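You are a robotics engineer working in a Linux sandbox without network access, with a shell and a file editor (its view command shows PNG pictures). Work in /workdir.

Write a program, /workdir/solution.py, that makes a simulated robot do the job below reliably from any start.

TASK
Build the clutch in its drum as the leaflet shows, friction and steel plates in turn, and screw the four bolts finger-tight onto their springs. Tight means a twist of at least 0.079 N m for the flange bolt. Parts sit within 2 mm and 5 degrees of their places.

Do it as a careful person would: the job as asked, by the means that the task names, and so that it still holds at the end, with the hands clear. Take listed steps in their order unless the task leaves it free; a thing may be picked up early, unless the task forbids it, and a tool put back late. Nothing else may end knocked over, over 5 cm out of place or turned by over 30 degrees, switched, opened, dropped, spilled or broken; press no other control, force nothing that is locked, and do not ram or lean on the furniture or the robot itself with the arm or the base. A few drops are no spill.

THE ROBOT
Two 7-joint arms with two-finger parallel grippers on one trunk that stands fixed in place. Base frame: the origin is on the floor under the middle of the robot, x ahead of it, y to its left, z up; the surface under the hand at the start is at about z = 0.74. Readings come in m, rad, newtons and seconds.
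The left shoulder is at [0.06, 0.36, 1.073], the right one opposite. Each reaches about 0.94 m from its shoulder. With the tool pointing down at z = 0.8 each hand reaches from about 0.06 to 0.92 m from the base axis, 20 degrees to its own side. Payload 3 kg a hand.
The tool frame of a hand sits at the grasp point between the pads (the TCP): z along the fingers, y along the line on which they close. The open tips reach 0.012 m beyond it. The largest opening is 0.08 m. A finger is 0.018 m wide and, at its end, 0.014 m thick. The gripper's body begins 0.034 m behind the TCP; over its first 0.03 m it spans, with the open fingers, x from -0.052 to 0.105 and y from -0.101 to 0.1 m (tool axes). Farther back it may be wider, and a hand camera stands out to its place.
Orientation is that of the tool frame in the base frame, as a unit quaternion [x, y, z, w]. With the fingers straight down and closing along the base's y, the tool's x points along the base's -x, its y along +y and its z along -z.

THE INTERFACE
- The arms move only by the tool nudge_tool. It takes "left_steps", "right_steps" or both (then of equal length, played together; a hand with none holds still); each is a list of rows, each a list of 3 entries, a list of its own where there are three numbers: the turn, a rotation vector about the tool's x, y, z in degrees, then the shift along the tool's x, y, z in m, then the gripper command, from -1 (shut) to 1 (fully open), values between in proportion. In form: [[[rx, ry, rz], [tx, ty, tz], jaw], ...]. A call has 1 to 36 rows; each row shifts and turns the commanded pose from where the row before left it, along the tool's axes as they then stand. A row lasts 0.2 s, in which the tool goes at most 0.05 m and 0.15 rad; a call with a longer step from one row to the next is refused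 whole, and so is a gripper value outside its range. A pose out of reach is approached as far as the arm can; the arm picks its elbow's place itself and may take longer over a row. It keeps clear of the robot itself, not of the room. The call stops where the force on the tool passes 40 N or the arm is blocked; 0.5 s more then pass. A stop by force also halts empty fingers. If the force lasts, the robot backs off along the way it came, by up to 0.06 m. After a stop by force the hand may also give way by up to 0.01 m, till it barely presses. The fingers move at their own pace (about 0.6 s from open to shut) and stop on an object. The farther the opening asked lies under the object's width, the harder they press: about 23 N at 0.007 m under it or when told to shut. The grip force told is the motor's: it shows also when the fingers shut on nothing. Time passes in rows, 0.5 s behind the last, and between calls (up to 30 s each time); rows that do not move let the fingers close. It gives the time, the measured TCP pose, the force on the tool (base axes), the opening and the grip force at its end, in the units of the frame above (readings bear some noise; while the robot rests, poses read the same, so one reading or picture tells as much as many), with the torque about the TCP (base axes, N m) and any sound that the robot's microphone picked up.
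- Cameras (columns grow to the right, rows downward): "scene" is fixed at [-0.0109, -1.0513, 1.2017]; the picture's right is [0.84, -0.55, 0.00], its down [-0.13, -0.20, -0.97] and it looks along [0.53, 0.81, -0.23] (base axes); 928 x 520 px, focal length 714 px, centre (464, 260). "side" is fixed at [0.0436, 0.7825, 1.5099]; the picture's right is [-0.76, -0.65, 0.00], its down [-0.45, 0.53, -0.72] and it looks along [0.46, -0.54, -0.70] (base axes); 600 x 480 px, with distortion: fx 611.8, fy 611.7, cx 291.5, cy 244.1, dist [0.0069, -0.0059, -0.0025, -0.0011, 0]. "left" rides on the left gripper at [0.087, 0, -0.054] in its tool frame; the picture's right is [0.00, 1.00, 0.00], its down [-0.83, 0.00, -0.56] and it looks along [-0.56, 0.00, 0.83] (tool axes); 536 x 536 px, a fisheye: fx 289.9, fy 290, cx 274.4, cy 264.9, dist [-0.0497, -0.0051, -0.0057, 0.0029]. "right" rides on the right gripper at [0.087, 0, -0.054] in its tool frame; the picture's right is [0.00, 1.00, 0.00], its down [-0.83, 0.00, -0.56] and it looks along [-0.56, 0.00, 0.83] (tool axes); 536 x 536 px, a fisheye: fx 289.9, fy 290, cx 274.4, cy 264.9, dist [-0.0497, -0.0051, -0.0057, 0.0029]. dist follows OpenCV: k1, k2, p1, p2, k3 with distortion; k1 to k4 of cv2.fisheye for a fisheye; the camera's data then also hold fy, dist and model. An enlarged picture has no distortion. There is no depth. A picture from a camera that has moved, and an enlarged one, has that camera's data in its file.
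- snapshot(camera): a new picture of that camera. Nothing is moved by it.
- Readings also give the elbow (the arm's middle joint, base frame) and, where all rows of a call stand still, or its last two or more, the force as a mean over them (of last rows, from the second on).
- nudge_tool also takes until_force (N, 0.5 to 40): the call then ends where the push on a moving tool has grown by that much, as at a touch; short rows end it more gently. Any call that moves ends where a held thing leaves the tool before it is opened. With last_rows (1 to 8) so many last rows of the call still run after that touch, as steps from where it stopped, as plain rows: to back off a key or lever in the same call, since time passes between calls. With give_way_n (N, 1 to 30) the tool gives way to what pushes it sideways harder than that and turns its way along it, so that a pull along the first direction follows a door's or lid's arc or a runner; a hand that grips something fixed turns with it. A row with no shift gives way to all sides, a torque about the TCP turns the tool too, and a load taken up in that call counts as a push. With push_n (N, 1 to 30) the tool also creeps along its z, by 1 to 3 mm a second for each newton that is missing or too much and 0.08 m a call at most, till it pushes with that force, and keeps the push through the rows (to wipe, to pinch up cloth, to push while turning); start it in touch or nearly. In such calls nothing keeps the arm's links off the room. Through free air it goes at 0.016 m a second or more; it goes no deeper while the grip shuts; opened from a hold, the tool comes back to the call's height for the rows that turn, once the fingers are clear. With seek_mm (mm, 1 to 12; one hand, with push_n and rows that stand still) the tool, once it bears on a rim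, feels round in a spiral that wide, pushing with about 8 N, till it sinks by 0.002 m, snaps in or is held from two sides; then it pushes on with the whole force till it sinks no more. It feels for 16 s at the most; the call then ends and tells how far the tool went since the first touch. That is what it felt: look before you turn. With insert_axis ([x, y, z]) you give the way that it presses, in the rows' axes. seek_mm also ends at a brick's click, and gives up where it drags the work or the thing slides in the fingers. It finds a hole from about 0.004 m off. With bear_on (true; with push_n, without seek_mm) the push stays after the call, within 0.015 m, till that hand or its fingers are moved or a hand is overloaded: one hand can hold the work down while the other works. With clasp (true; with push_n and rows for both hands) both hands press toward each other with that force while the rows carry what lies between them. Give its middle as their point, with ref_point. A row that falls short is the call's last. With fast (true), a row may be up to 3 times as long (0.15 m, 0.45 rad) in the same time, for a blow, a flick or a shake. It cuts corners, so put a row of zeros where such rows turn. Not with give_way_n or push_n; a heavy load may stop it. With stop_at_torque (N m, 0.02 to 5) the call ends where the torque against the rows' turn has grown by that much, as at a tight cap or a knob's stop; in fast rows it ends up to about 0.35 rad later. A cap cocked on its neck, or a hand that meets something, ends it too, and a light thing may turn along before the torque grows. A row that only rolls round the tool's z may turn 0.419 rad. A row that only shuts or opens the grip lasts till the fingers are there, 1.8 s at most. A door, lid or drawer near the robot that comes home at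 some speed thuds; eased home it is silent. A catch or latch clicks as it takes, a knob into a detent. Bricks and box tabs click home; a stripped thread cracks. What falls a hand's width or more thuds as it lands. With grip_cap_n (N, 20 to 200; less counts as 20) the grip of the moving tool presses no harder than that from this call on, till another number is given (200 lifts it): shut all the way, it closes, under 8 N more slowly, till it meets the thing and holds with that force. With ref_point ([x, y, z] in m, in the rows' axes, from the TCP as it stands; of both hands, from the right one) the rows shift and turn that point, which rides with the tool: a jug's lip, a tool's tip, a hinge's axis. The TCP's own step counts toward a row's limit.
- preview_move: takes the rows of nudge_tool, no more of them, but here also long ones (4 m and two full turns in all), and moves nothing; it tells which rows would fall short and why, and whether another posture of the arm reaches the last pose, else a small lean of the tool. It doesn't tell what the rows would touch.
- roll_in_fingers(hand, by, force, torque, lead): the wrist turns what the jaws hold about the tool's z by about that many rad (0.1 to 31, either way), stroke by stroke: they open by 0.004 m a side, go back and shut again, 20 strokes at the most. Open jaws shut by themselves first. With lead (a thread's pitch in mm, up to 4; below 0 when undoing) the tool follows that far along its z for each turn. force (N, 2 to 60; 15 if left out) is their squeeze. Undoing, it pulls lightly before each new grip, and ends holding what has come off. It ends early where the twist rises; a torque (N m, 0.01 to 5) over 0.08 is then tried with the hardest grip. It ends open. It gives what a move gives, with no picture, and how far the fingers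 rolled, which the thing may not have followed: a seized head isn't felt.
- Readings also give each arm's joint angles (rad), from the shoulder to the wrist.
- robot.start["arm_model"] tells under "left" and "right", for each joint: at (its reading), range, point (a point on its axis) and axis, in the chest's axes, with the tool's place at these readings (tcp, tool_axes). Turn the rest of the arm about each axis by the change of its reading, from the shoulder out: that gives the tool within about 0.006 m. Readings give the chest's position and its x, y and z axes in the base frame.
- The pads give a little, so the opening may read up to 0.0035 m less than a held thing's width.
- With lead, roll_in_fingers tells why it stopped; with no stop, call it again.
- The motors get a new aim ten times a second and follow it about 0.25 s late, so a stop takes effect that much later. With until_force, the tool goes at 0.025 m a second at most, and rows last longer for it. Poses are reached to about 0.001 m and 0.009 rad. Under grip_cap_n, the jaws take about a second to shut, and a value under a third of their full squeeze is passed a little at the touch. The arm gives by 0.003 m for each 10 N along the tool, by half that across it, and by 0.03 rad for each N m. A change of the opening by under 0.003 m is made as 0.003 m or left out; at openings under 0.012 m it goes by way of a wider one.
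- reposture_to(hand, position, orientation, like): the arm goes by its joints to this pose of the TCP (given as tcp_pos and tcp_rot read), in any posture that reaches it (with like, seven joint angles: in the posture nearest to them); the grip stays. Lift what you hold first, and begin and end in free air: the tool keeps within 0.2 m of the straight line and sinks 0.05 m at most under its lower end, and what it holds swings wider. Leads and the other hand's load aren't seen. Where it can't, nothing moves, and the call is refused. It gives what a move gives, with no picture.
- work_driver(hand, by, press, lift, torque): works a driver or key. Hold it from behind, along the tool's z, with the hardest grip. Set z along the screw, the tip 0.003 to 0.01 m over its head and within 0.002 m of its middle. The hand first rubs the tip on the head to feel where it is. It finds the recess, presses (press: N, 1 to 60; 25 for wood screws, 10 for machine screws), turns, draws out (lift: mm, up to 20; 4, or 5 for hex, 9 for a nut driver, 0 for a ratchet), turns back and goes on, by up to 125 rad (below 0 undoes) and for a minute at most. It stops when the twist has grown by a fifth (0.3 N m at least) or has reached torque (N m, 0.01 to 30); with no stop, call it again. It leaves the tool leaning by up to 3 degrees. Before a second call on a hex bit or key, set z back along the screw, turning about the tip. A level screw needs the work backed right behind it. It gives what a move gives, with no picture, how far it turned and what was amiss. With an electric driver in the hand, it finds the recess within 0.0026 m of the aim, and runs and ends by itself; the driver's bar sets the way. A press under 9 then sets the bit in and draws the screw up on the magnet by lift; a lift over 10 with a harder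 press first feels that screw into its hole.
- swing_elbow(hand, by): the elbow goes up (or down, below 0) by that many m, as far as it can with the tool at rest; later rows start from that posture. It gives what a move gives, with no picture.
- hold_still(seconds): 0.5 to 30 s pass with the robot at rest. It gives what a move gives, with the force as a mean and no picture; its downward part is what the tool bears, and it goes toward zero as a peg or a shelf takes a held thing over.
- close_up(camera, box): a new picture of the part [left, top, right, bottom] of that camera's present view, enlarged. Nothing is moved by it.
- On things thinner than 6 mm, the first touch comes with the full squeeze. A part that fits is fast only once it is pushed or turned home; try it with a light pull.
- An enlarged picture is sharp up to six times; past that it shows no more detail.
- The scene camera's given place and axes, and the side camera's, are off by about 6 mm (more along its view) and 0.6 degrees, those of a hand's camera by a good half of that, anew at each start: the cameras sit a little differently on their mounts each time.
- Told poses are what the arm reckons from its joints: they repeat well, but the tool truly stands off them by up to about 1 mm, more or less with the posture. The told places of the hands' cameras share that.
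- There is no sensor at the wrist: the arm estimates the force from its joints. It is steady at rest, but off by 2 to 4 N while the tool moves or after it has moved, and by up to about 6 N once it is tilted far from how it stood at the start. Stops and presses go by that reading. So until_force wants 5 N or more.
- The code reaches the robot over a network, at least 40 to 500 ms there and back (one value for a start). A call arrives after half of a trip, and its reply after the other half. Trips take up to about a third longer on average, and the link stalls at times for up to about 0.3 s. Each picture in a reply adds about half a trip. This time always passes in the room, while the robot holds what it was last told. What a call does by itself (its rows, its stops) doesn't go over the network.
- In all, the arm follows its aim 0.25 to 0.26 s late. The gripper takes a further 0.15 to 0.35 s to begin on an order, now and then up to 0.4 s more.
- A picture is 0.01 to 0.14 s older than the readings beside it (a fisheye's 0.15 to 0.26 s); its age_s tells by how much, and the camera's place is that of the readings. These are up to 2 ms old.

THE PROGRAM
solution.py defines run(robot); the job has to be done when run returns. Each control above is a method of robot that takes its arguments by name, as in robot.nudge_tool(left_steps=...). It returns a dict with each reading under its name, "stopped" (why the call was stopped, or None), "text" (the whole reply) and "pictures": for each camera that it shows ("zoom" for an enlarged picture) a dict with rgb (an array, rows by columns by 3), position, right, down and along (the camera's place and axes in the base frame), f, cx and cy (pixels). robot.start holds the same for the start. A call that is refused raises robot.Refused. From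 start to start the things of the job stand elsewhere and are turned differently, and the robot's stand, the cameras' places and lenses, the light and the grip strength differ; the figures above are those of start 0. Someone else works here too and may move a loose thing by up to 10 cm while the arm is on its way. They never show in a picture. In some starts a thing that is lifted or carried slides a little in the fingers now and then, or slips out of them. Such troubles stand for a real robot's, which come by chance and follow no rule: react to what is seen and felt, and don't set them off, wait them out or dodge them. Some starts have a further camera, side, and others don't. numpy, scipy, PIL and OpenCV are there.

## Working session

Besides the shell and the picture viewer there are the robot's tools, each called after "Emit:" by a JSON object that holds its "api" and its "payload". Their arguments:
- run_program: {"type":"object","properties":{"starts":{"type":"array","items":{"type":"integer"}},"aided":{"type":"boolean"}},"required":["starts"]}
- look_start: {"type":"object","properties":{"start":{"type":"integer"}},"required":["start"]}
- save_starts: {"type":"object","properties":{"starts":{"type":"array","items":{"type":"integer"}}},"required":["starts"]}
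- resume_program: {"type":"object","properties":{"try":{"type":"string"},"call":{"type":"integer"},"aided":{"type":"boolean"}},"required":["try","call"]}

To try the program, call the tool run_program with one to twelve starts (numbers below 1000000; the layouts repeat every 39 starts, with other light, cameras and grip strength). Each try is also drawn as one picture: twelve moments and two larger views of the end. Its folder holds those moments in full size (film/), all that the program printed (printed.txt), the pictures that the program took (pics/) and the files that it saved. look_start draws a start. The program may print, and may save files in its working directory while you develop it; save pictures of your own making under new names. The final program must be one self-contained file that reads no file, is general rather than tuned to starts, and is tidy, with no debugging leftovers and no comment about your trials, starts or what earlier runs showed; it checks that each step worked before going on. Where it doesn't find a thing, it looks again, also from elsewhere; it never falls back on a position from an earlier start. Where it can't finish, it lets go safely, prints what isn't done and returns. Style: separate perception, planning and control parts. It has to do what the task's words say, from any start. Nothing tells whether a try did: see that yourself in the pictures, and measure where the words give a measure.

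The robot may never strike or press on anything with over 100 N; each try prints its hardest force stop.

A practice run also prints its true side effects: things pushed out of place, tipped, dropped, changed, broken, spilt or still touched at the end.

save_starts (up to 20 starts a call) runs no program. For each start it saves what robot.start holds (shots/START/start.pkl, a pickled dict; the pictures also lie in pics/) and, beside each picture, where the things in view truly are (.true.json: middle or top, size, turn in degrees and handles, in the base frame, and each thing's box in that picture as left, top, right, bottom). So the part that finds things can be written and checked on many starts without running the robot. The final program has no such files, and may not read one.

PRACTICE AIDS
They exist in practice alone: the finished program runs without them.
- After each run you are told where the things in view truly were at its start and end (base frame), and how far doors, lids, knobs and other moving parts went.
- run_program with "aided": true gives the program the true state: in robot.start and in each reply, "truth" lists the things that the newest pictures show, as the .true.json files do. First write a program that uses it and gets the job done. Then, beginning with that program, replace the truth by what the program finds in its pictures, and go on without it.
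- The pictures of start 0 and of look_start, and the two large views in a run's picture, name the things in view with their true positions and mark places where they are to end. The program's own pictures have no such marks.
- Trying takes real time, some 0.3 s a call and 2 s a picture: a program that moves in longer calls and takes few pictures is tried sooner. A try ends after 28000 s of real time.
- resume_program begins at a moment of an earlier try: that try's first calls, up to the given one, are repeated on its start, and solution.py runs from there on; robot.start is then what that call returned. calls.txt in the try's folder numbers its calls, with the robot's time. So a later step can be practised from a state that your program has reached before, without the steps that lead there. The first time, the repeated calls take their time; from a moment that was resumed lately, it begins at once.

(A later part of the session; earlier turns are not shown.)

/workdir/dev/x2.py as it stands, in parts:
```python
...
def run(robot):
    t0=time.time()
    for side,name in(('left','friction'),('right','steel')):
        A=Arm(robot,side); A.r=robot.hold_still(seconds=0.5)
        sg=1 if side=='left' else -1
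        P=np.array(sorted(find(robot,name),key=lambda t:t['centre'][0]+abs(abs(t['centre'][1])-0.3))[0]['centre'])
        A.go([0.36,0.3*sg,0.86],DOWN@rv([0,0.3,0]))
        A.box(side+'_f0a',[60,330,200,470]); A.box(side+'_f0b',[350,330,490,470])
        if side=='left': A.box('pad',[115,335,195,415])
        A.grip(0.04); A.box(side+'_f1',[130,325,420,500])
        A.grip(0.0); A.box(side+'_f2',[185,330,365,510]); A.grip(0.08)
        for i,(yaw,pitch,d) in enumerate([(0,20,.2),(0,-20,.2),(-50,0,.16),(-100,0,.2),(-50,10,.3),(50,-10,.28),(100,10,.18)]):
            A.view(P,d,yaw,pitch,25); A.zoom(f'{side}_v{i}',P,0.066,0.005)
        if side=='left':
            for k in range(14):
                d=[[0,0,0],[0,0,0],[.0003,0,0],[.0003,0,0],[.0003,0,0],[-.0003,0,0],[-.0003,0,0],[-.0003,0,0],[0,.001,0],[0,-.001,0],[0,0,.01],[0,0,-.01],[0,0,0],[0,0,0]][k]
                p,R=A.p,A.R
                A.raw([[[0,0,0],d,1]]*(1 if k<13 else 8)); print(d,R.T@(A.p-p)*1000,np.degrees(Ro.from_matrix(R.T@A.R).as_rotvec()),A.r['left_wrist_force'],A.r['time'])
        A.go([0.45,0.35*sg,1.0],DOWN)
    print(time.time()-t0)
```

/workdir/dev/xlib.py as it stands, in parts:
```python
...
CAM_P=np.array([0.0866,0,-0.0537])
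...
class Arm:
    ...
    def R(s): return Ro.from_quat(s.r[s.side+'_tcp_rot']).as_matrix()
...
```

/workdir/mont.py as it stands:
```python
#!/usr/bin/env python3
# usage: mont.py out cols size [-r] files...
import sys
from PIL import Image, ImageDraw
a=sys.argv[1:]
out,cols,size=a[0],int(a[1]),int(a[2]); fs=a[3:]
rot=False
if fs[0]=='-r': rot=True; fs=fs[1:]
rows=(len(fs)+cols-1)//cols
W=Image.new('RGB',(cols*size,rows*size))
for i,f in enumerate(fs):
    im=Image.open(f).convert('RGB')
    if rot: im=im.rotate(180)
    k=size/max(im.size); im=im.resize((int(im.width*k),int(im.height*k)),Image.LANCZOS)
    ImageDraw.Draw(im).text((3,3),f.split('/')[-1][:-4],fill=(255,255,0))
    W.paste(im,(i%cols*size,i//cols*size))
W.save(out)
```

```bash
cd /workdir; ls runs; cut -c1-170 runs/005_start0/printed.txt | head -32; tail -1 runs/005_start0/printed.txt; D=runs/005_start0; python3 mont.py /tmp/a.png 3 536 $D/left_f*.png $D/pad.png $D/right_f2.png
```

```text
003_start0
004_start0
005_start0
005_start1
005_start2
005_start3
go left [0.36 0.3  0.86] err [-0.8 -0.3  0.3] [ 0.0962 -0.1669  0.1304] None [0.3, -0.4, 0.0] [0.14, -0.12, 0.042, 2.826, 0.087, 0.731, 0.105]
grip 0.04 0.04 0.0 [0.2, -0.2, -0.2] None
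grip 0.0 0.0 17.7 [0.3, -0.2, -0.1] None
grip 0.08 0.0799 0.1 [0.2, -0.2, -0.1] None
go left [0.5926 0.416  0.8772] err [ 0.6202  1.2    -0.3585] [ 0.0398  0.1687 -0.2258] None [-1.3, -1.2, -1.0] [-0.019, 0.421, -0.082, 1.977, 0.0, 1.094, -0.096]
go left [0.5053 0.416  0.8786] err [-0.8225 -0.3     0.0212] [ 0.2457 -0.1687  0.0731] None [1.2, -1.8, 0.6] [-0.18, 0.065, 0.18, 2.733, 0.698, -0.009, -0.703]
go left [0.5592 0.4015 0.8493] err [ 0.2992  0.1403 -0.5092] [0.1452 0.3115 0.1584] None [-0.5, -0.4, 1.2] [-0.106, 0.264, 0.021, 2.391, -0.017, 0.494, -0.946]
go left [0.5466 0.414  0.8856] err [-0.2394  0.3448 -0.7616] [-0.2353  0.102  -0.0956] None [-0.1, -1.9, -1.1] [-0.246, 0.147, 0.133, 2.44, -0.038, 0.553, -1.827]
go left [0.5459 0.4173 0.9799] err [-0.2161  0.0082  0.5444] [ 0.3648 -0.034  -0.2331] None [0.0, -1.0, -0.2] [-0.173, 0.0, 0.096, 2.3, -0.171, 0.956, -0.838]
go left [0.5046 0.3654 0.9495] err [ 0.7189  0.5529 -0.8163] [ 0.1224 -0.0679 -0.1557] None [0.0, -0.4, 0.4] [-0.218, -0.152, 0.232, 2.63, -0.19, 0.552, 1.045]
go left [0.5419 0.4449 0.8639] err [ 0.0004 -0.3258  0.5555] [-0.1616 -0.1568  0.3776] None [-2.0, -1.2, 0.8] [-0.335, 0.204, 0.134, 2.424, 0.283, 0.541, 1.29]
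[0, 0, 0] [0.3386 0.2637 0.1607] [ 0.0872 -0.0737  0.0074] [-1.9, -1.2, 0.8] 32.1
[0, 0, 0] [0. 0. 0.] [0. 0. 0.] [-1.9, -1.3, 0.7] 33.1
[0.0003, 0, 0] [0. 0. 0.] [0. 0. 0.] [-1.9, -1.2, 0.6] 34.1
[0.0003, 0, 0] [0. 0. 0.] [0. 0. 0.] [-1.9, -1.3, 0.8] 35.0
[0.0003, 0, 0] [ 0.5203 -0.722   0.0895] [0. 0. 0.] [-1.4, -1.8, 0.0] 36.1
[-0.0003, 0, 0] [-0.0802 -0.0167 -0.1153] [0. 0. 0.] [-1.2, -2.0, 0.1] 37.1
[-0.0003, 0, 0] [0.0802 0.0167 0.1153] [0. 0. 0.] [-1.4, -1.9, 0.1] 38.1
[-0.0003, 0, 0] [-0.6647  0.4915 -0.2159] [0. 0. 0.] [-1.2, -1.7, -0.6] 39.1
[0, 0.001, 0] [0.0972 0.0167 0.0167] [0. 0. 0.] [-1.1, -1.6, -0.4] 40.0
[0, -0.001, 0] [0. 0. 0.] [0. 0. 0.] [-1.1, -1.6, -0.6] 41.1
[0, 0, 0.01] [0.0079 0.677  9.4383] [0. 0. 0.] [0.3, -1.2, 0.9] 42.0
[0, 0, -0.01] [-0.4264 -0.859  -9.8148] [0.1609 0.0135 0.0138] [-0.9, -1.4, 0.3] 43.0
[0, 0, 0] [0.0637 0.1156 0.1122] [-0.1609 -0.0135 -0.0138] [-0.9, -1.6, 0.6] 44.0
[0, 0, 0] [0. 0. 0.] [0. 0. 0.] [-0.8, -1.5, 0.5] 46.3
go left [0.45 0.35 1.  ] err [-0.5 -0.4 -0.1] [-0.1146 -0.3438  0.2292] None [0.0, 0.6, 0.9] [-0.194, -0.398, 0.225, 2.674, 0.112, 0.853, -0.063]
go right [ 0.36 -0.3   0.86] err [-0.6  0.5 -0.4] [ 0.0962 -0.1669  0.1304] None [0.4, -1.5, -0.2] [0.093, -0.12, 0.093, 2.826, 0.094, 0.73, 0.106]
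grip 0.04 0.04 0.1 [0.5, -1.6, -0.3] None
grip 0.0 0.0 18.1 [0.5, -1.6, -0.4] None
grip 0.08 0.0799 0.1 [0.5, -1.6, -0.4] None
go right [ 0.6516 -0.225   0.8772] err [-0.3798  0.4     0.1415] [0.2256 0.1487 0.0398] None [-0.7, 0.5, -1.3] [0.129, 0.604, 0.089, 1.672, 0.021, 1.211, 0.202]
go right [ 0.5643 -0.225   0.8786] err [0.3775 0.1    0.1212] [-0.0398 -0.3944 -0.2257] None [0.8, 0.1, 0.6] [0.401, 0.208, -0.19, 2.515, -0.478, 0.082, 0.686]
104.65390014648438
```

View /tmp/a.png

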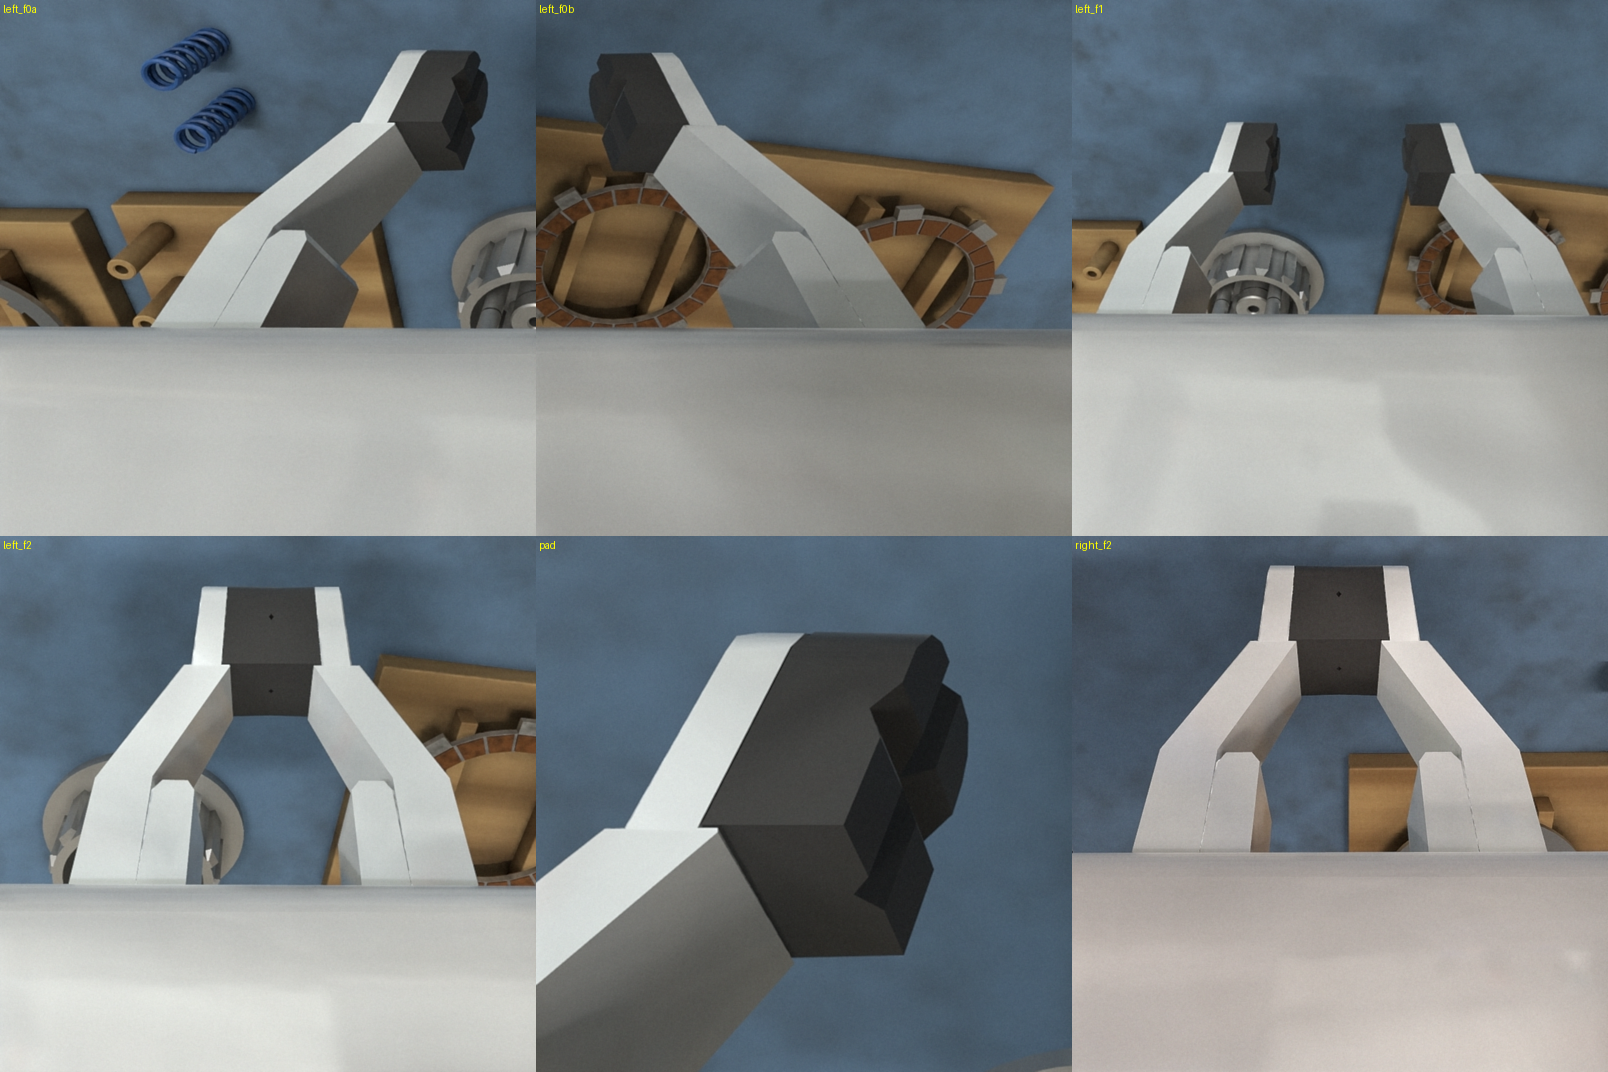

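```bash
cd /workdir && python3 - <<'E'
import pickle,glob,numpy as np
from scipy.spatial.transform import Rotation as Ro
np.set_printoptions(precision=5,suppress=True,linewidth=200)
for s in range(4):
  for h in('left','right'):
    o=[]
    for f in glob.glob(f'runs/005_start{s}/{h}_*.pkl'):
        d=pickle.load(open(f,'rb')); R=d['R']
        o.append(np.r_[R.T@(d['position']-d['p']),R.T@d['along'],R.T@d['right']])
    o=np.array(o); print(s,h,o.mean(0),o.std(0).max())
E
python3 - <<'E'
import cv2
for n in('f0a','f2'):
    im=cv2.imread(f'/workdir/runs/005_start0/left_{n}.png')[30:360]
    im=cv2.resize(im,None,fx=2,fy=2,interpolation=cv2.INTER_CUBIC)
    for x in range(0,536,50): cv2.putText(im,str(x),(2*x,12),0,.4,(0,255,255)); cv2.line(im,(2*x,0),(2*x,6),(0,255,255))
    cv2.imwrite(f'/tmp/{n}.png',im)
E
```

```text
0 left [ 0.08672  0.00041 -0.05349 -0.56217 -0.00064  0.82703 -0.00125  1.00001 -0.00009] 0.0016813122327090637
0 right [ 0.0867   0.00008 -0.05384 -0.56247 -0.00104  0.82682 -0.00187  1.00001 -0.00001] 0.001738108395179089
1 left [ 0.08679 -0.00069 -0.05341 -0.56191  0.00068  0.82719  0.00192  1.       0.00046] 0.0011456754808238862
1 right [ 0.08659  0.00004 -0.05376 -0.56186 -0.00071  0.82724 -0.00022  1.00001  0.00067] 0.0014417199410793919
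2 left [ 0.08724  0.00016 -0.05325 -0.56253 -0.00026  0.8268  -0.00069  1.      -0.00017] 0.002466436671122823
2 right [ 0.08677 -0.      -0.05376 -0.5629  -0.00048  0.82656  0.00006  1.       0.00056] 0.002836191186587416
3 left [ 0.08732 -0.00055 -0.05349 -0.56232 -0.001    0.82691 -0.00094  1.00001  0.00051] 0.0016059485962475245
3 right [ 0.08662 -0.00028 -0.05382 -0.56273 -0.00106  0.82665 -0.00086  1.       0.00076] 0.0010858259973406032
```

```bash
cd /workdir && python3 - <<'E'
import pickle,glob,numpy as np,sys
sys.path.insert(0,'dev')
from xlib import *
np.set_printoptions(precision=2,suppress=True,linewidth=200)
CAM_R=np.array([[0,1,0],[-0.8269,0,-0.5623],[-0.5623,0,0.8269]]).T;CAM_P=np.array([0.0867,0,-0.0538])
for s in (1,3):
  for h in('left','right'):
    for f in sorted(glob.glob(f'runs/005_start{s}/{h}_*.pkl'))[1:]:
        d=pickle.load(open(f,'rb')); R=d['R']
        Rc=np.array([d['right'],d['down'],d['along']]).T
        Rt=Rc@CAM_R.T; pt=d['position']-Rt@CAM_P
        print(f[10:],(pt-d['p'])*1000,Ro.from_matrix(Rt@R.T).as_rotvec()*1000)
for s in range(0,12):
    d=pickle.load(open(f'shots/{s}/start.pkl','rb'));o=[]
    for h in('left','right'):
        c=d['pictures'][h];Rc=np.array([c['right'],c['down'],c['along']]).T
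        Rt=Rc@CAM_R.T; pt=c['position']-Rt@CAM_P
        o+=[(pt-d[h+'_tcp_pos'])*1000,Ro.from_matrix(Rt@Ro.from_quat(d[h+'_tcp_rot']).as_matrix().T).as_rotvec()*1000]
    print(s,*o)
E
```

```text
tart1/left_f0b.pkl [-0.51 -0.86 -0.25] [0.25 1.38 1.44]
tart1/left_f1.pkl [-0.41 -0.95 -0.25] [-1.62  1.38  1.66]
tart1/left_f2.pkl [-0.41 -0.95 -0.25] [-1.62  1.38  1.66]
tart1/left_v0.pkl [-0.35 -1.16 -0.75] [0.25 1.4  1.96]
tart1/left_v1.pkl [ 0.34 -0.71 -0.36] [-0.47  1.46  2.26]
tart1/left_v2.pkl [ 0.07 -1.25 -0.34] [-0.99 -0.85  1.69]
tart1/left_v3.pkl [ 0.11 -1.2  -0.31] [-1.53  0.24  3.24]
tart1/left_v4.pkl [-0.21 -0.11 -0.57] [-0.2  -0.71  4.48]
tart1/left_v5.pkl [-0.17 -1.24  0.06] [-1.73  0.33  2.05]
tart1/left_v6.pkl [-0.2  -1.17 -0.64] [1.62 0.83 0.72]
tart1/right_f0b.pkl [ 0.26 -0.07 -0.05] [-1.95  2.43 -0.09]
tart1/right_f1.pkl [0.07 0.02 0.07] [-0.2   2.22 -0.27]
tart1/right_f2.pkl [0.07 0.02 0.07] [-0.2   2.22 -0.27]
tart1/right_v0.pkl [ 0.16 -0.25 -0.76] [ 0.79 -1.    1.18]
tart1/right_v1.pkl [ 0.33 -0.56 -0.59] [-1.24 -0.15  1.22]
tart1/right_v2.pkl [ 0.12 -0.09  0.13] [-0.52  2.91 -0.91]
tart1/right_v3.pkl [-0.05 -0.14 -0.59] [-1.3   2.48  2.52]
tart1/right_v4.pkl [-0.42  0.21  0.27] [-2.04  0.02 -2.61]
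tart1/right_v5.pkl [-0.57 -0.11  0.67] [ 1.    1.14 -1.25]
tart1/right_v6.pkl [-0.55  0.01 -0.3 ] [ 0.32  0.34 -0.98]
tart3/left_f0b.pkl [-1.45 -0.98  0.2 ] [-0.65  0.6  -3.04]
tart3/left_f1.pkl [-1.26 -0.75 -0.2 ] [-2.17  0.71 -0.54]
tart3/left_f2.pkl [-1.26 -0.75 -0.2 ] [-2.17  0.71 -0.54]
tart3/left_v0.pkl [-1.1  -0.55 -0.8 ] [-1.99 -0.3  -0.98]
tart3/left_v1.pkl [-0.94 -0.53 -0.36] [ 0.73 -1.86 -1.15]
tart3/left_v2.pkl [-0.76 -1.13 -0.32] [-0.88 -0.59  0.94]
tart3/left_v3.pkl [-1.61 -0.67  0.09] [-2.34  0.6   2.57]
tart3/left_v4.pkl [-0.96 -1.08  0.08] [ 0.15  0.44 -2.46]
tart3/left_v5.pkl [-1.11 -1.24 -0.13] [-1.84 -0.26  0.28]
tart3/left_v6.pkl [-1.23 -0.16 -0.82] [-0.77  0.93 -1.64]
tart3/right_f0b.pkl [-0.07 -0.34 -0.13] [-2.15 -0.39 -0.56]
tart3/right_f1.pkl [ 0.12 -0.36 -0.03] [-0.38 -0.29 -0.79]
tart3/right_f2.pkl [ 0.12 -0.36 -0.03] [-2.36 -0.3  -0.49]
tart3/right_v0.pkl [ 0.02 -1.18  0.56] [-0.11 -2.   -0.9 ]
tart3/right_v1.pkl [ 0.41 -0.86 -0.01] [-1.95  0.73 -1.37]
tart3/right_v2.pkl [ 0.12 -0.16  0.33] [-2.09  0.1   1.48]
tart3/right_v3.pkl [-0.16 -0.09  0.37] [-1.93 -0.75 -0.62]
tart3/right_v4.pkl [-0.13 -0.26 -0.38] [-1.18  0.02 -1.75]
tart3/right_v5.pkl [ 0.01 -0.48 -0.05] [ 0.45  0.94 -1.96]
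tart3/right_v6.pkl [ 0.04  0.31 -0.09] [-0.73 -0.7  -0.32]
0 [-0.36  0.73 -0.25] [-1.7   1.17 -2.2 ] [ 0.08 -0.01 -0.14] [-0.57  0.42 -0.99]
1 [-0.19 -1.4  -0.33] [-1.21  1.58  0.77] [-0.03  0.01 -0.35] [-0.3   2.56  1.15]
2 [-0.75  0.1  -0.39] [0.64 1.   0.73] [ 0.1   0.07 -0.39] [ 0.59 -0.11  0.4 ]
3 [-0.68 -0.62 -0.18] [-0.81 -0.3  -0.91] [-0.2  -0.26 -0.08] [-1.37 -0.14 -1.02]
4 [-0.18 -1.08 -0.28] [-0.99 -0.3   1.99] [-0.07 -0.17  0.17] [-1.97 -0.72  1.45]
5 [ 0.88 -0.8  -0.05] [-0.87 -1.72 -1.44] [ 0.28 -0.4   0.34] [ 0.48 -1.58  0.61]
6 [ 0.84 -1.26 -0.33] [ 0.12 -0.8  -0.77] [ 0.15 -0.27  0.02] [ 0.5   0.92 -1.15]
7 [ 0.3   0.94 -0.21] [ 0.31 -0.08 -0.18] [-0.27 -0.11 -0.03] [ 0.04 -0.72 -0.17]
8 [-0.48  0.57 -0.25] [-0.54 -0.5  -3.11] [-0.15 -0.21 -0.12] [-0.57 -0.94 -2.99]
9 [1.07 0.45 0.01] [-1.86 -1.3  -0.68] [ 0.19 -0.04 -0.04] [-1.3  -1.8   0.31]
10 [ 0.8  -0.6  -0.39] [-1.07 -0.08  0.56] [-0.   -0.14 -0.1 ] [-1.16 -0.    0.21]
11 [ 0.47 -1.04 -0.24] [-1.33 -1.5   0.35] [-0.05 -0.07  0.11] [-0.68 -1.   -0.03]
```

```bash
cd /workdir && cat > dev/vis0.py <<'E'
import numpy as np, cv2, pickle
from scipy.spatial.transform import Rotation as Ro
from scipy.optimize import least_squares
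np.set_printoptions(precision=2,suppress=True,linewidth=200)
MM=1e-3
def pose(p=(0,0,0),R=None):
    T=np.eye(4); T[:3,3]=p
    if R is not None: T[:3,:3]=R
    return T
def twist(v): return pose(v[:3],Ro.from_rotvec(v[3:]).as_matrix())
inv=np.linalg.inv
def ap(T,P): return P@T[:3,:3].T+T[:3,3]
a_=np.arctan2(.5623,.8269)
MOUNT=pose([0.0867,0,-0.0538],np.array([[0,1,0],[-np.cos(a_),0,-np.sin(a_)],[-np.sin(a_),0,np.cos(a_)]]).T)
class V:
    def __init__(s,f):
        d=s.d=pickle.load(open(f,'rb')); s.name=f
        s.rgb=d['rgb']; s.img=cv2.GaussianBlur(np.sqrt(s.rgb.astype(np.float32))*16,(0,0),0.8)
        Rc=Ro.from_matrix(np.array([d['right'],d['down'],d['along']]).T).as_matrix()
        s.tool=pose(d['position'],Rc)@inv(MOUNT); s.f=d['f']; s.c=np.array([d['cx'],d['cy']]); s.gap=d['gap']
    def proj(s,X): return X[:,:2]/X[:,2:]*s.f+s.c-0.5
    def ray(s,uv): return np.r_[(np.array(uv)+0.5-s.c)/s.f,1]
def search(v,X,T,reach,thr=2.0):
    u=v.proj(X); t=v.proj(X+T*1e-4)-u; t/=np.linalg.norm(t,axis=1)[:,None]+1e-12; n=np.c_[-t[:,1],t[:,0]]
    s=np.arange(-reach-1,reach+1.01,.5); pr=0
    for k in(-1.5,0,1.5):
        g=(u[:,None]+n[:,None]*s[None,:,None]+t[:,None]*k).astype(np.float32)
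        pr=pr+cv2.remap(v.img,g[...,0],g[...,1],cv2.INTER_CUBIC,borderMode=cv2.BORDER_REPLICATE)/3
    g=np.linalg.norm(pr[:,2:]-pr[:,:-2],axis=2); s=s[1:-1]
    pk=(g[:,1:-1]>=g[:,2:])&(g[:,1:-1]>g[:,:-2])
    sc=pk*g[:,1:-1]*np.exp(-(s[1:-1]/reach)**2)
    i=sc.argmax(1)+1; r=np.arange(len(u)); a,b,c=g[r,i-1],g[r,i],g[r,i+1]
    off=s[i]+0.25*(a-c)/np.minimum(a-2*b+c,-1e-6)
    ok=(sc.max(1)>0)&(b>thr)&(u>3).all(1)&(u<532).all(1)
    return u+n*off[:,None],n,ok
def seg(a,b,step=1.0,trim=0.5):
    a,b=np.array(a,float),np.array(b,float); n=step if isinstance(step,int) else 6
    t=np.linspace(.12,.88,n)[:,None]; d=(b-a)/np.linalg.norm(b-a)
    return np.c_[a+(b-a)*t,np.tile(d,(n,1))]
def arc(r,z,a0=0,a1=360,n=60,c=(0,0)):
    a=np.radians(a0+(a1-a0)*(np.arange(n)+.5)/n)
    return np.c_[c[0]+r*np.cos(a),c[1]+r*np.sin(a),a*0+z,-np.sin(a),np.cos(a),a*0]
def rep(E,n,a0=0):
    o=[]
    for k in range(n):
        R=Ro.from_rotvec([0,0,2*np.pi*k/n+np.radians(a0)]).as_matrix(); o.append(np.c_[E[:,:3]@R.T,E[:,3:]@R.T])
    return np.vstack(o)
def mirror(E): return np.vstack([E,E*[1,-1,1,1,-1,1]])
def draw(v,X,out=None,k=2,ok=None):
    im=cv2.resize(v.rgb[...,::-1],None,fx=k,fy=k,interpolation=cv2.INTER_CUBIC)
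    for i,u in enumerate(v.proj(X)):
        cv2.circle(im,tuple(int(x) for x in np.clip((u+.5)*k*16-8,-1e6,1e6)),14,(0,255,0) if ok is None or ok[i] else (0,0,255),-1,cv2.LINE_AA,4)
    if out: cv2.imwrite(out,im)
    return im
def bundle(x0,obs,reaches,prior=None,verbose=True):
    """x0: dict of arrays; obs: list of (view, keys, fn(x)->(X,T[,vis]) in camera frame)"""
    keys=list(x0); sl={}; i=0
    for k in keys: sl[k]=slice(i,i+len(x0[k])); i+=len(x0[k])
    x=np.concatenate([x0[k] for k in keys]).astype(float); xi=x.copy(); un=lambda x:{k:x[sl[k]] for k in keys}
    W=np.zeros(len(x))+1e-3
    for k,w in (prior or {}).items(): W[sl[k]]=w
    for reach in reaches:
        H=np.diag(W); g=W*(x-xi); rs=[]
        for v,ks,fn in obs:
            o=fn(un(x)); X,T=o[:2]; m,n,ok=search(v,X,T,reach)
            if len(o)>2: ok&=o[2]
            r=((v.proj(X)-m)*n).sum(1); r[~ok]=0
            idx=np.concatenate([np.arange(len(x))[sl[k]] for k in ks]); J=[]
            for j in idx:
                y=x.copy(); y[j]+=1e-3; J.append(((v.proj(fn(un(y))[0])-v.proj(X))*n).sum(1)/1e-3)
            J=np.array(J).T; w=ok/(1+(r/(reach*.3))**2)**2
            H[np.ix_(idx,idx)]+=J.T@(J*w[:,None]); g[idx]+=J.T@(w*r); rs.append(np.median(abs(r[ok])))
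        x=x-np.linalg.solve(H+np.eye(len(x))*1e-2,g)
    if verbose: print('median res',np.array(rs))
    return un(x)
def tw(v): return twist(np.array(v)*1e-3)
def tocam(T,E): return ap(T,E[:,:3]*MM),E[:,3:6]@T[:3,:3].T
E
cat > dev/cal1.py <<'E'
from vis0 import *
D='../runs/005_start0/left_'
a,b=V(D+'f0a.pkl'),V(D+'f2.pkl')
pts=dict(A=((402,51),(203,52)),B=((427,51),(226,52)),C=((389,122),(222,128)),D=((361,123),(193,129)),E=((355,124),(185,130)),F=((395,123),(230,130)),G=((219,230),(94,237)),H=((154,326),(69,348)),I=((422,170),(233,179)),J=((273,230),(160,244)),K=((304,231),(188,244)),L=((306,240),(194,254)),M=((261,326),(187,348)))
for k,(u,w) in pts.items():
    A=[];B=[]
    for v,p in((a,u),(b,w)):
        d=MOUNT[:3,:3]@v.ray(p); d/=np.linalg.norm(d); o=MOUNT[:3,3]+[0,v.gap/2,0]
        P=np.eye(3)-np.outer(d,d); A.append(P);B.append(P@o)
    x,res,*_=np.linalg.lstsq(np.vstack(A),np.concatenate(B)); print(k,x*1000,np.sqrt(res)*1000)
E
cd dev; python3 cal1.py
```

```text
A [  9.11 -11.65   5.33] [0.18]
B [ 7.7  -7.49  6.4 ] [0.19]
C [ 9.3  -7.02 -9.49] [0.14]
D [  9.48 -11.66  -9.77] [0.13]
E [  8.85 -13.03  -9.58] [0.12]
F [ 9.62 -5.68 -9.93] [0.23]
G [ 10.46 -22.93 -25.69] [0.42]
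H [ 10.66 -22.61 -36.46] [0.16]
I [-6.82 -5.82 -9.8 ] [0.1]
J [ 12.57 -13.6  -26.86] [0.12]
K [ 11.17 -10.17 -26.41] [0.04]
L [ 11.08  -9.26 -27.48] [0.06]
M [ 11.31  -8.95 -36.61] [0.16]
```

```bash
cd /workdir/dev && cat > cal2.py <<'E'
from vis0 import *
import json,glob
def truth(s):
    T={}
    for f in glob.glob(f'../shots/{s}/pics/*.true.json'):
        for t in json.load(open(f))['things']: T[(t['name'],tuple(t['centre']))]=t
    return list(T.values())
def fric(g):
    ri,ro,gap,tr,tw_,tz=g
    pad=[arc(ri,0,-5.5,5.5,3),arc(ro,0,-5.5,5.5,3)]
    c,s=np.cos(np.radians(7.5-gap)),np.sin(np.radians(7.5-gap))
    pad.append(mirror(seg((ri*c,ri*s,0),(ro*c,ro*s,0),3)))
    tab=np.vstack([seg((tr,-tw_,tz),(tr,tw_,tz),4),mirror(seg((55,tw_,tz),(tr,tw_,tz),3))])
    return np.vstack([rep(np.vstack(pad),24),rep(tab,8)])
def steel(g):
    ri,rn,ro,w=g
    return np.vstack([arc(ro,0,n=96),rep(np.vstack([arc(rn,0,-6,6,4),arc(ri,0,10.5,19.5,4),mirror(seg((np.sqrt(ri*ri-w*w),w,0),(np.sqrt(rn*rn-w*w),w,0),3))]),12)])
FP=dict(A=(8.8,-11.65,6),B=(8.8,-7.3,6),C=(8.8,-7.02,-9.5),D=(8.8,-11.66,-9.77),E=(8.8,-13.03,-9.58),F=(8.8,-5.68,-9.93),G=(10.46,-22.93,-25.69),H=(10.66,-22.61,-36.46),I=(-7.5,-5.82,-9.8),J=(11,-13.6,-26.),K=(11.17,-10.17,-26.41),L=(11.08,-9.26,-27.48),M=(11.31,-8.95,-36.61),N=(8.5,-11,6.6))
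def fing(g,gap):
    P=dict(zip(FP,np.reshape(g,(-1,3))))
    E=[seg(P[a],P[b],n) for a,b,n in(('A','D',8),('B','C',10),('E','G',12),('G','H',8),('F','I',8),('F','J',8),('L','M',8))]
    E+=[seg(P['N'],P['N']+[0,10,0],12),seg(P['I'],P['I']+[0,5,0],8),seg(P['C']*[1,0,1]+[0,-5,0],P['C']*[1,0,1],6),seg(P['K']-[0,3.4,0],P['K'],6)]
    E=np.vstack(E); E[:,1]-=gap*500
    return mirror(E)
if __name__=='__main__':
    x={'gf':[45.1,53.9,.8,62,6,-.3],'gs':[41,44.3,54.5,6.2],'fg':np.ravel(list(FP.values()))}; obs=[]; fobs=[]; prior={}
    for s in range(4):
        for h,name in(('left','friction'),('right','steel')):
            t=sorted([t for t in truth(s) if name in t['name']],key=lambda t:t['centre'][0]+abs(abs(t['centre'][1])-0.3))[0]
            T0=twist(np.r_[t['centre'][:2],t['foot_top_z'][1],0,0,np.radians(t['yaw'])])
            k=f'{h[0]}{s}'; x['m'+k]=np.zeros(6); x['p'+k]=np.zeros(6); prior['m'+k]=.05; prior['p'+k]=.5
            for i in range(7):
                v=V(f'../runs/005_start{s}/{h}_v{i}.pkl'); gk='gf' if h=='left' else 'gs'
                obs.append((v,['m'+k,'p'+k,gk],lambda x,v=v,k=k,T0=T0,gk=gk:tocam(inv(v.tool@tw(x['m'+k])@MOUNT)@T0@tw(x['p'+k]),(fric if gk=='gf' else steel)(x[gk]))))
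            for n in('f0a','f0b','f1','f2'):
                v=V(f'../runs/005_start{s}/{h}_{n}.pkl')
                fobs.append((v,['m'+k,'fg'],lambda x,v=v,k=k:tocam(inv(tw(x['m'+k])@MOUNT),fing(x['fg'],v.gap))))
    x=bundle(x,obs,[25,25,20,20,15,15,10,10],dict(prior,gf=1e5,gs=1e5))
    x=bundle(x,obs,[8,6,4,4,3,3,2,2],prior)
    for k in x:
        if k!='fg': print(k,x[k])
    pickle.dump(x,open('cal2.pkl','wb'))
    cv2.imwrite('/tmp/a.png',np.vstack([np.hstack([draw(o[0],o[2](x)[0],k=1.5) for o in r]) for r in([obs[1],obs[9]],[fobs[0],fobs[7]])]))
E
time python3 cal2.py
```

```text
median res [0.78 0.83 0.69 0.75 0.82 1.9  0.61 2.32 2.66 2.66 3.59 2.43 2.82 3.13 1.1  1.47 0.84 0.79 1.1  1.19 0.86 2.73 2.83 2.95 2.64 2.4  2.78 3.   0.63 0.86 0.53 0.55 0.73 0.79 0.75 1.4  2.46 2.89 2.9
 1.28 3.31 3.19 1.15 1.89 0.84 1.91 0.85 1.54 2.01 0.91 1.78 2.65 0.92 2.02 1.1  0.94]
median res [0.44 0.4  0.23 0.42 0.26 1.02 0.21 1.13 0.5  0.82 0.61 0.3  0.54 0.45 0.9  0.82 0.32 0.24 0.36 0.66 0.32 0.31 0.86 0.55 0.94 0.41 0.8  0.96 0.15 0.62 0.16 0.21 0.22 0.62 0.4  0.36 0.5  0.48 0.61
 0.34 0.5  0.29 0.33 0.91 0.31 0.85 0.31 0.77 0.89 0.34 0.99 0.56 0.36 1.05 0.3  0.33]
gf [44.74 54.4   0.9  61.97  6.11 -0.25]
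gs [40.69 43.72 53.98  5.68]
ml0 [  2.28  -0.8    2.14   3.58  -1.35 -17.15]
pl0 [-0.49  0.18 -0.07  2.94  0.62 -5.09]
mr0 [-2.28 -1.32  0.79 -9.78  2.   16.81]
pr0 [ 0.07 -0.47  0.08  0.86  3.55  4.08]
ml1 [  2.76  -3.43  -7.86  -1.2  -11.37   6.07]
pl1 [ 1.06  0.51  0.81 -2.39 -3.04 -0.38]
mr1 [ -2.12  -0.15   6.27 -12.82 -11.95   5.04]
pr1 [ 0.14 -0.32 -0.97  4.48 -4.62 -0.25]
ml2 [-0.31 -0.52 -4.78 -1.45  2.71  0.88]
pl2 [-0.86 -0.28 -0.32 -1.58 -0.16 -0.24]
mr2 [ 0.23  1.7   4.13 -7.29  4.31 13.83]
pr2 [-0.24 -0.32  0.4   1.2   2.3   1.88]
ml3 [  3.25   1.78   4.19   3.55 -12.07   9.59]
pl3 [ 0.72 -0.59 -3.8   1.84 -4.81 -6.67]
mr3 [ 0.99 -0.55  0.68 -1.46  1.17 -5.43]
pr3 [ 0.17 -0.26  1.04  2.97 -2.23 -5.54]
real	0m18.980s
user	0m18.300s
sys	0m0.764s
```

View /tmp/a.png

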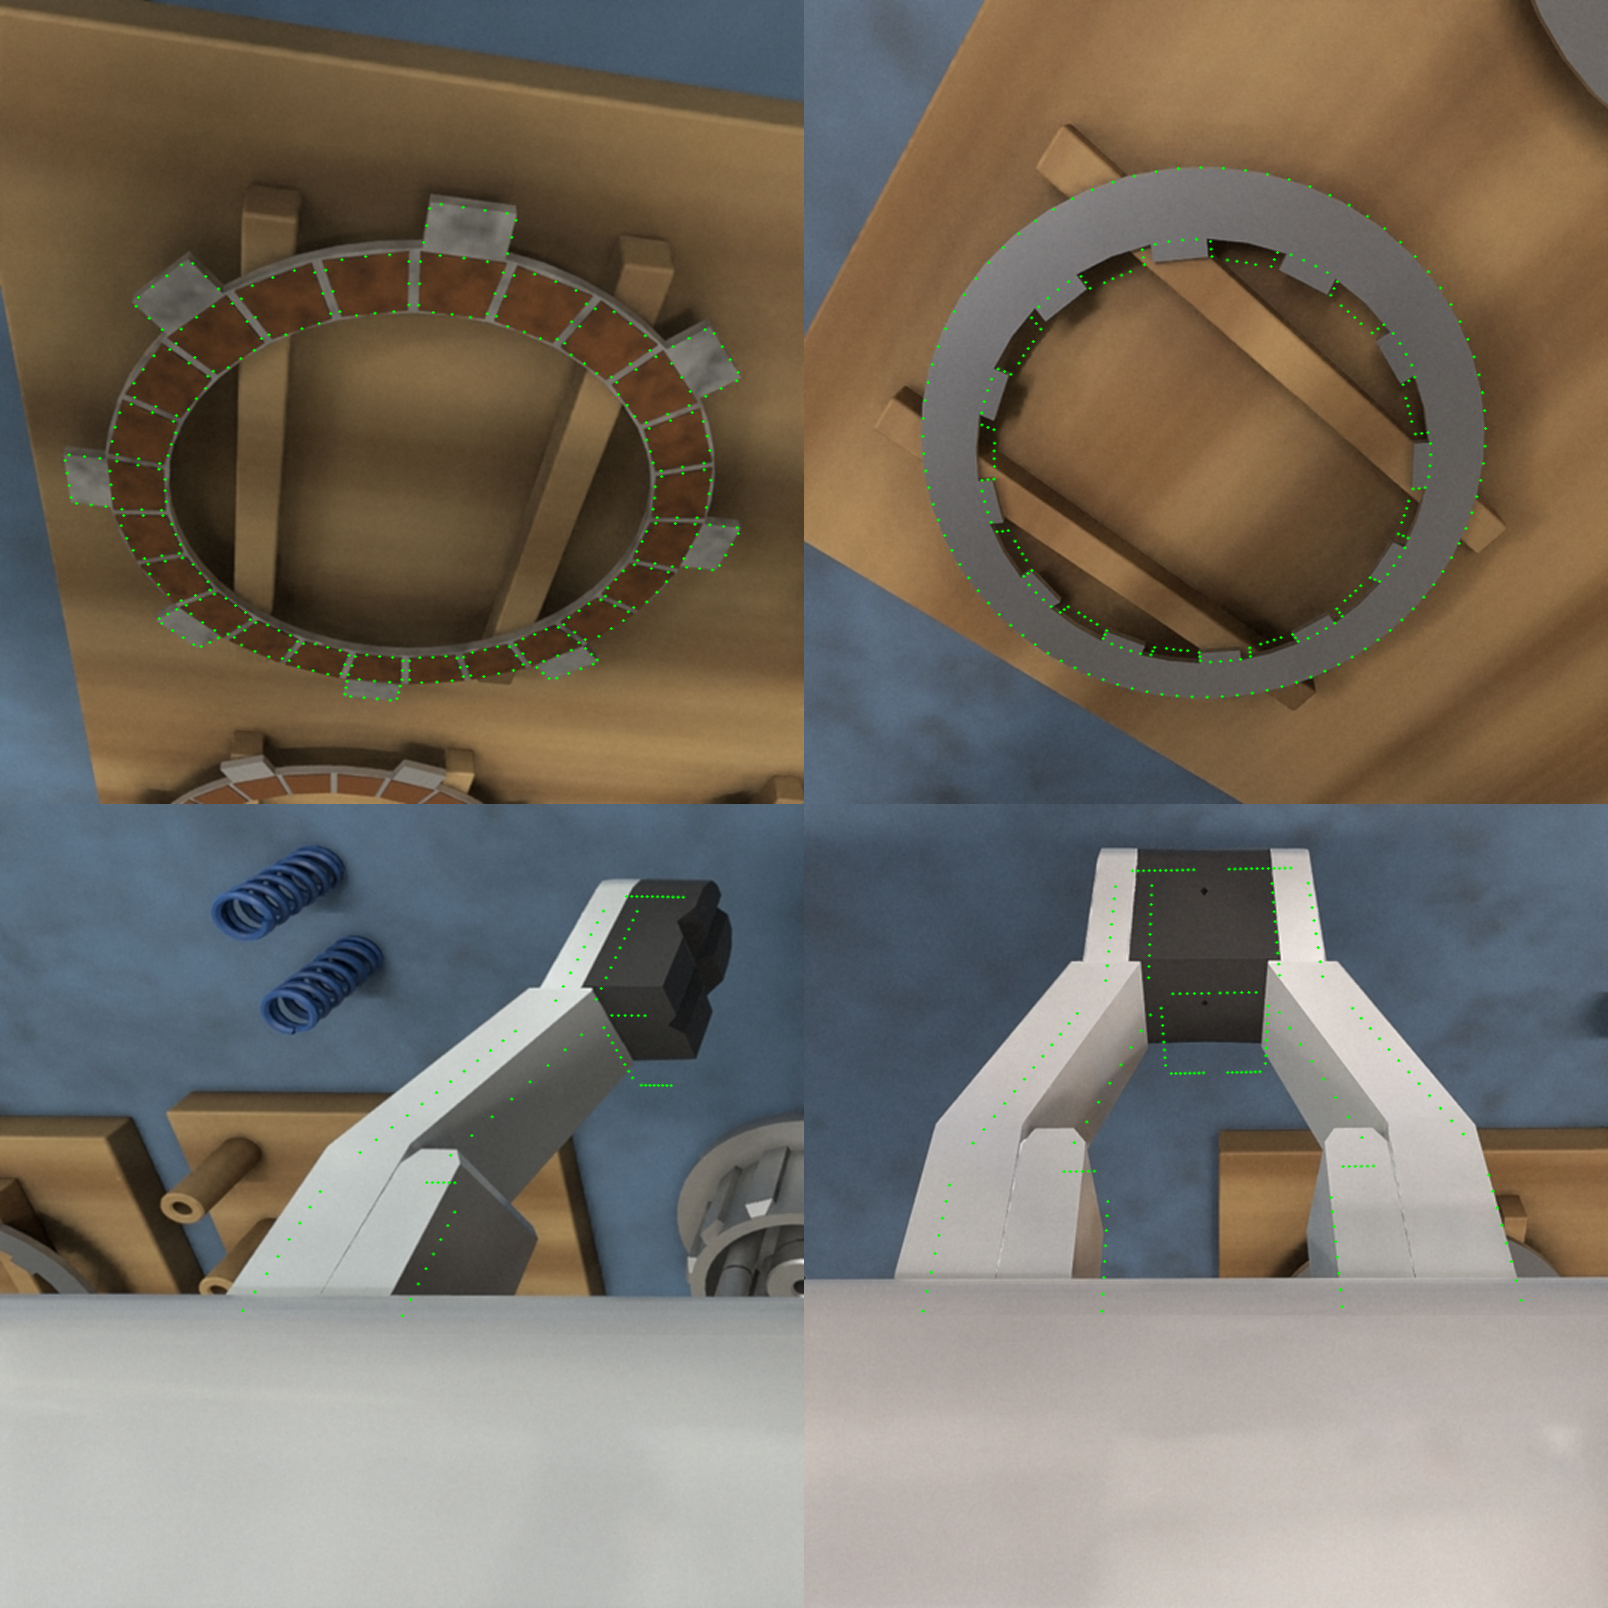

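```bash
cd /workdir/dev && python3 - <<'E'
s=open('cal2.py').read()
s=s.replace("arc(rn,0,-6,6,4),arc(ri,0,10.5,19.5,4),mirror(seg((np.sqrt(ri*ri-w*w),w,0)","arc(rn,0,9,21,4),seg((ri,-w,0),(ri,w,0),4),mirror(seg((ri,w,0)").replace("[41,44.3,54.5,6.2]","[41,44.3,54.5,4.8]")
s=s[:s.index("    x=bundle(x,obs,[25")]
s=s.replace("fobs.append((v,['m'+k,'fg'],lambda x,v=v,k=k:tocam(inv(tw(x['m'+k])@MOUNT),fing(x['fg'],v.gap))))","fobs.append((v,['f'+k,'fg'],lambda x,v=v,k=k:tocam(inv(tw(x['f'+k])@MOUNT),fing(x['fg'],v.gap))))")
s+='''    x=bundle(x,obs,[25,25,20,20,15,15,10,10],dict(prior,gf=1e5,gs=1e5),0)
    x=bundle(x,obs,[8,6,4,4,3,3,3,3],prior)
    print(x['gf'],x['gs'])
    ks=[h+str(s) for s in range(4) for h in 'lr']
    y={'fg':x['fg']}
    for k in ks: y['f'+k]=np.zeros(6)
    pr={'f'+k:[.1,.1,.1,10,10,10] for k in ks}
    y=bundle(y,fobs,[40,40,30,25,25,20,20,15,15,10,10],dict(pr,fg=1e6),0)
    y=bundle(y,fobs,[8,6,4,4,3,3,2,2,2],dict(fg=3))
    for k in ks:
        d=tw(x['m'+k])@inv(tw(y['f'+k]))
        print(k,x['m'+k],y['f'+k],np.r_[d[:3,3],Ro.from_matrix(d[:3,:3]).as_rotvec()]*1000,x['p'+k][:3])
    pickle.dump((x,y),open('cal2.pkl','wb'))
'''
open('cal2.py','w').write(s)
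E
python3 cal2.py
```

```text
median res [0.43 0.4  0.23 0.41 0.27 1.58 0.21 1.9  0.32 0.68 0.44 0.17 0.35 0.71 0.99 0.92 0.32 0.23 0.38 0.85 0.33 0.38 0.3  0.43 1.37 0.33 1.4  0.57 0.15 0.61 0.15 0.21 0.25 0.6  0.4  0.24 0.17 0.47 0.63
 0.39 0.5  0.25 0.34 1.28 0.31 0.93 0.31 0.83 1.22 0.43 0.91 0.9  0.34 0.7  0.26 0.45]
[44.75 54.42  0.9  61.99  6.11 -0.25] [40.65 43.52 53.88  4.67]
median res [0.18 0.2  0.53 0.11 0.17 0.2  0.45 0.16 0.3  0.38 0.62 0.55 0.3  0.17 0.65 0.19 0.24 0.16 0.76 0.8  0.19 0.25 0.43 0.14 0.22 0.26 1.03 0.25 0.18 0.26 0.45 0.15]
l0 [  2.29  -0.83   2.12   3.34  -1.31 -16.63] [-0.63 -0.89  0.36  1.96 19.53 -5.28] [  2.94   0.05   1.78   1.21 -20.83 -11.38] [-0.49  0.18 -0.07]
r0 [-2.54 -0.09  0.82 -1.97  2.62  2.34] [-4.69 -0.18 -1.23 -0.97 19.71  2.05] [  2.13   0.1    2.12  -0.98 -17.09   0.31] [ 0.04 -0.4   0.28]
l1 [  2.77  -3.41  -7.92  -1.12 -11.28   5.94] [-4.57 -1.15  2.36 -2.43 -3.94 -2.48] [  7.34  -2.22 -10.25   1.28  -7.33   8.44] [1.06 0.52 0.83]
r1 [ -2.54   0.34   6.14 -10.47 -11.92   0.14] [-6.07  1.35  2.88 -3.84 14.24  6.41] [  3.6   -1.06   3.43  -6.59 -26.2   -6.17] [ 0.33 -0.06 -0.59]
l2 [-0.31 -0.53 -4.81 -1.59  2.8   0.75] [ -3.81  -0.2    3.05  -5.99 -22.09   1.6 ] [ 3.43 -0.32 -7.95  4.39 24.89 -0.87] [-0.85 -0.28 -0.34]
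r2 [ 0.09  2.53  4.58 -0.9   4.34 -0.44] [-2.19  2.23  2.3  -3.06 22.41 -2.79] [  2.32   0.31   2.31   2.16 -18.08   2.36] [-0.24 -0.31  0.29]
l3 [  3.28   1.76   4.21   3.46 -12.16   9.95] [-0.4   0.82 -1.41 -1.9  14.23  5.71] [  3.65   0.93   5.63   5.47 -26.37   4.23] [ 0.72 -0.61 -3.87]
r3 [ 1.04 -1.18  0.73 -6.49 -0.26  6.31] [-2.17 -0.84 -0.77 -2.75 24.37  8.19] [  3.19  -0.34   1.55  -3.66 -24.65  -1.8 ] [ 0.14 -0.23  1.28]
```

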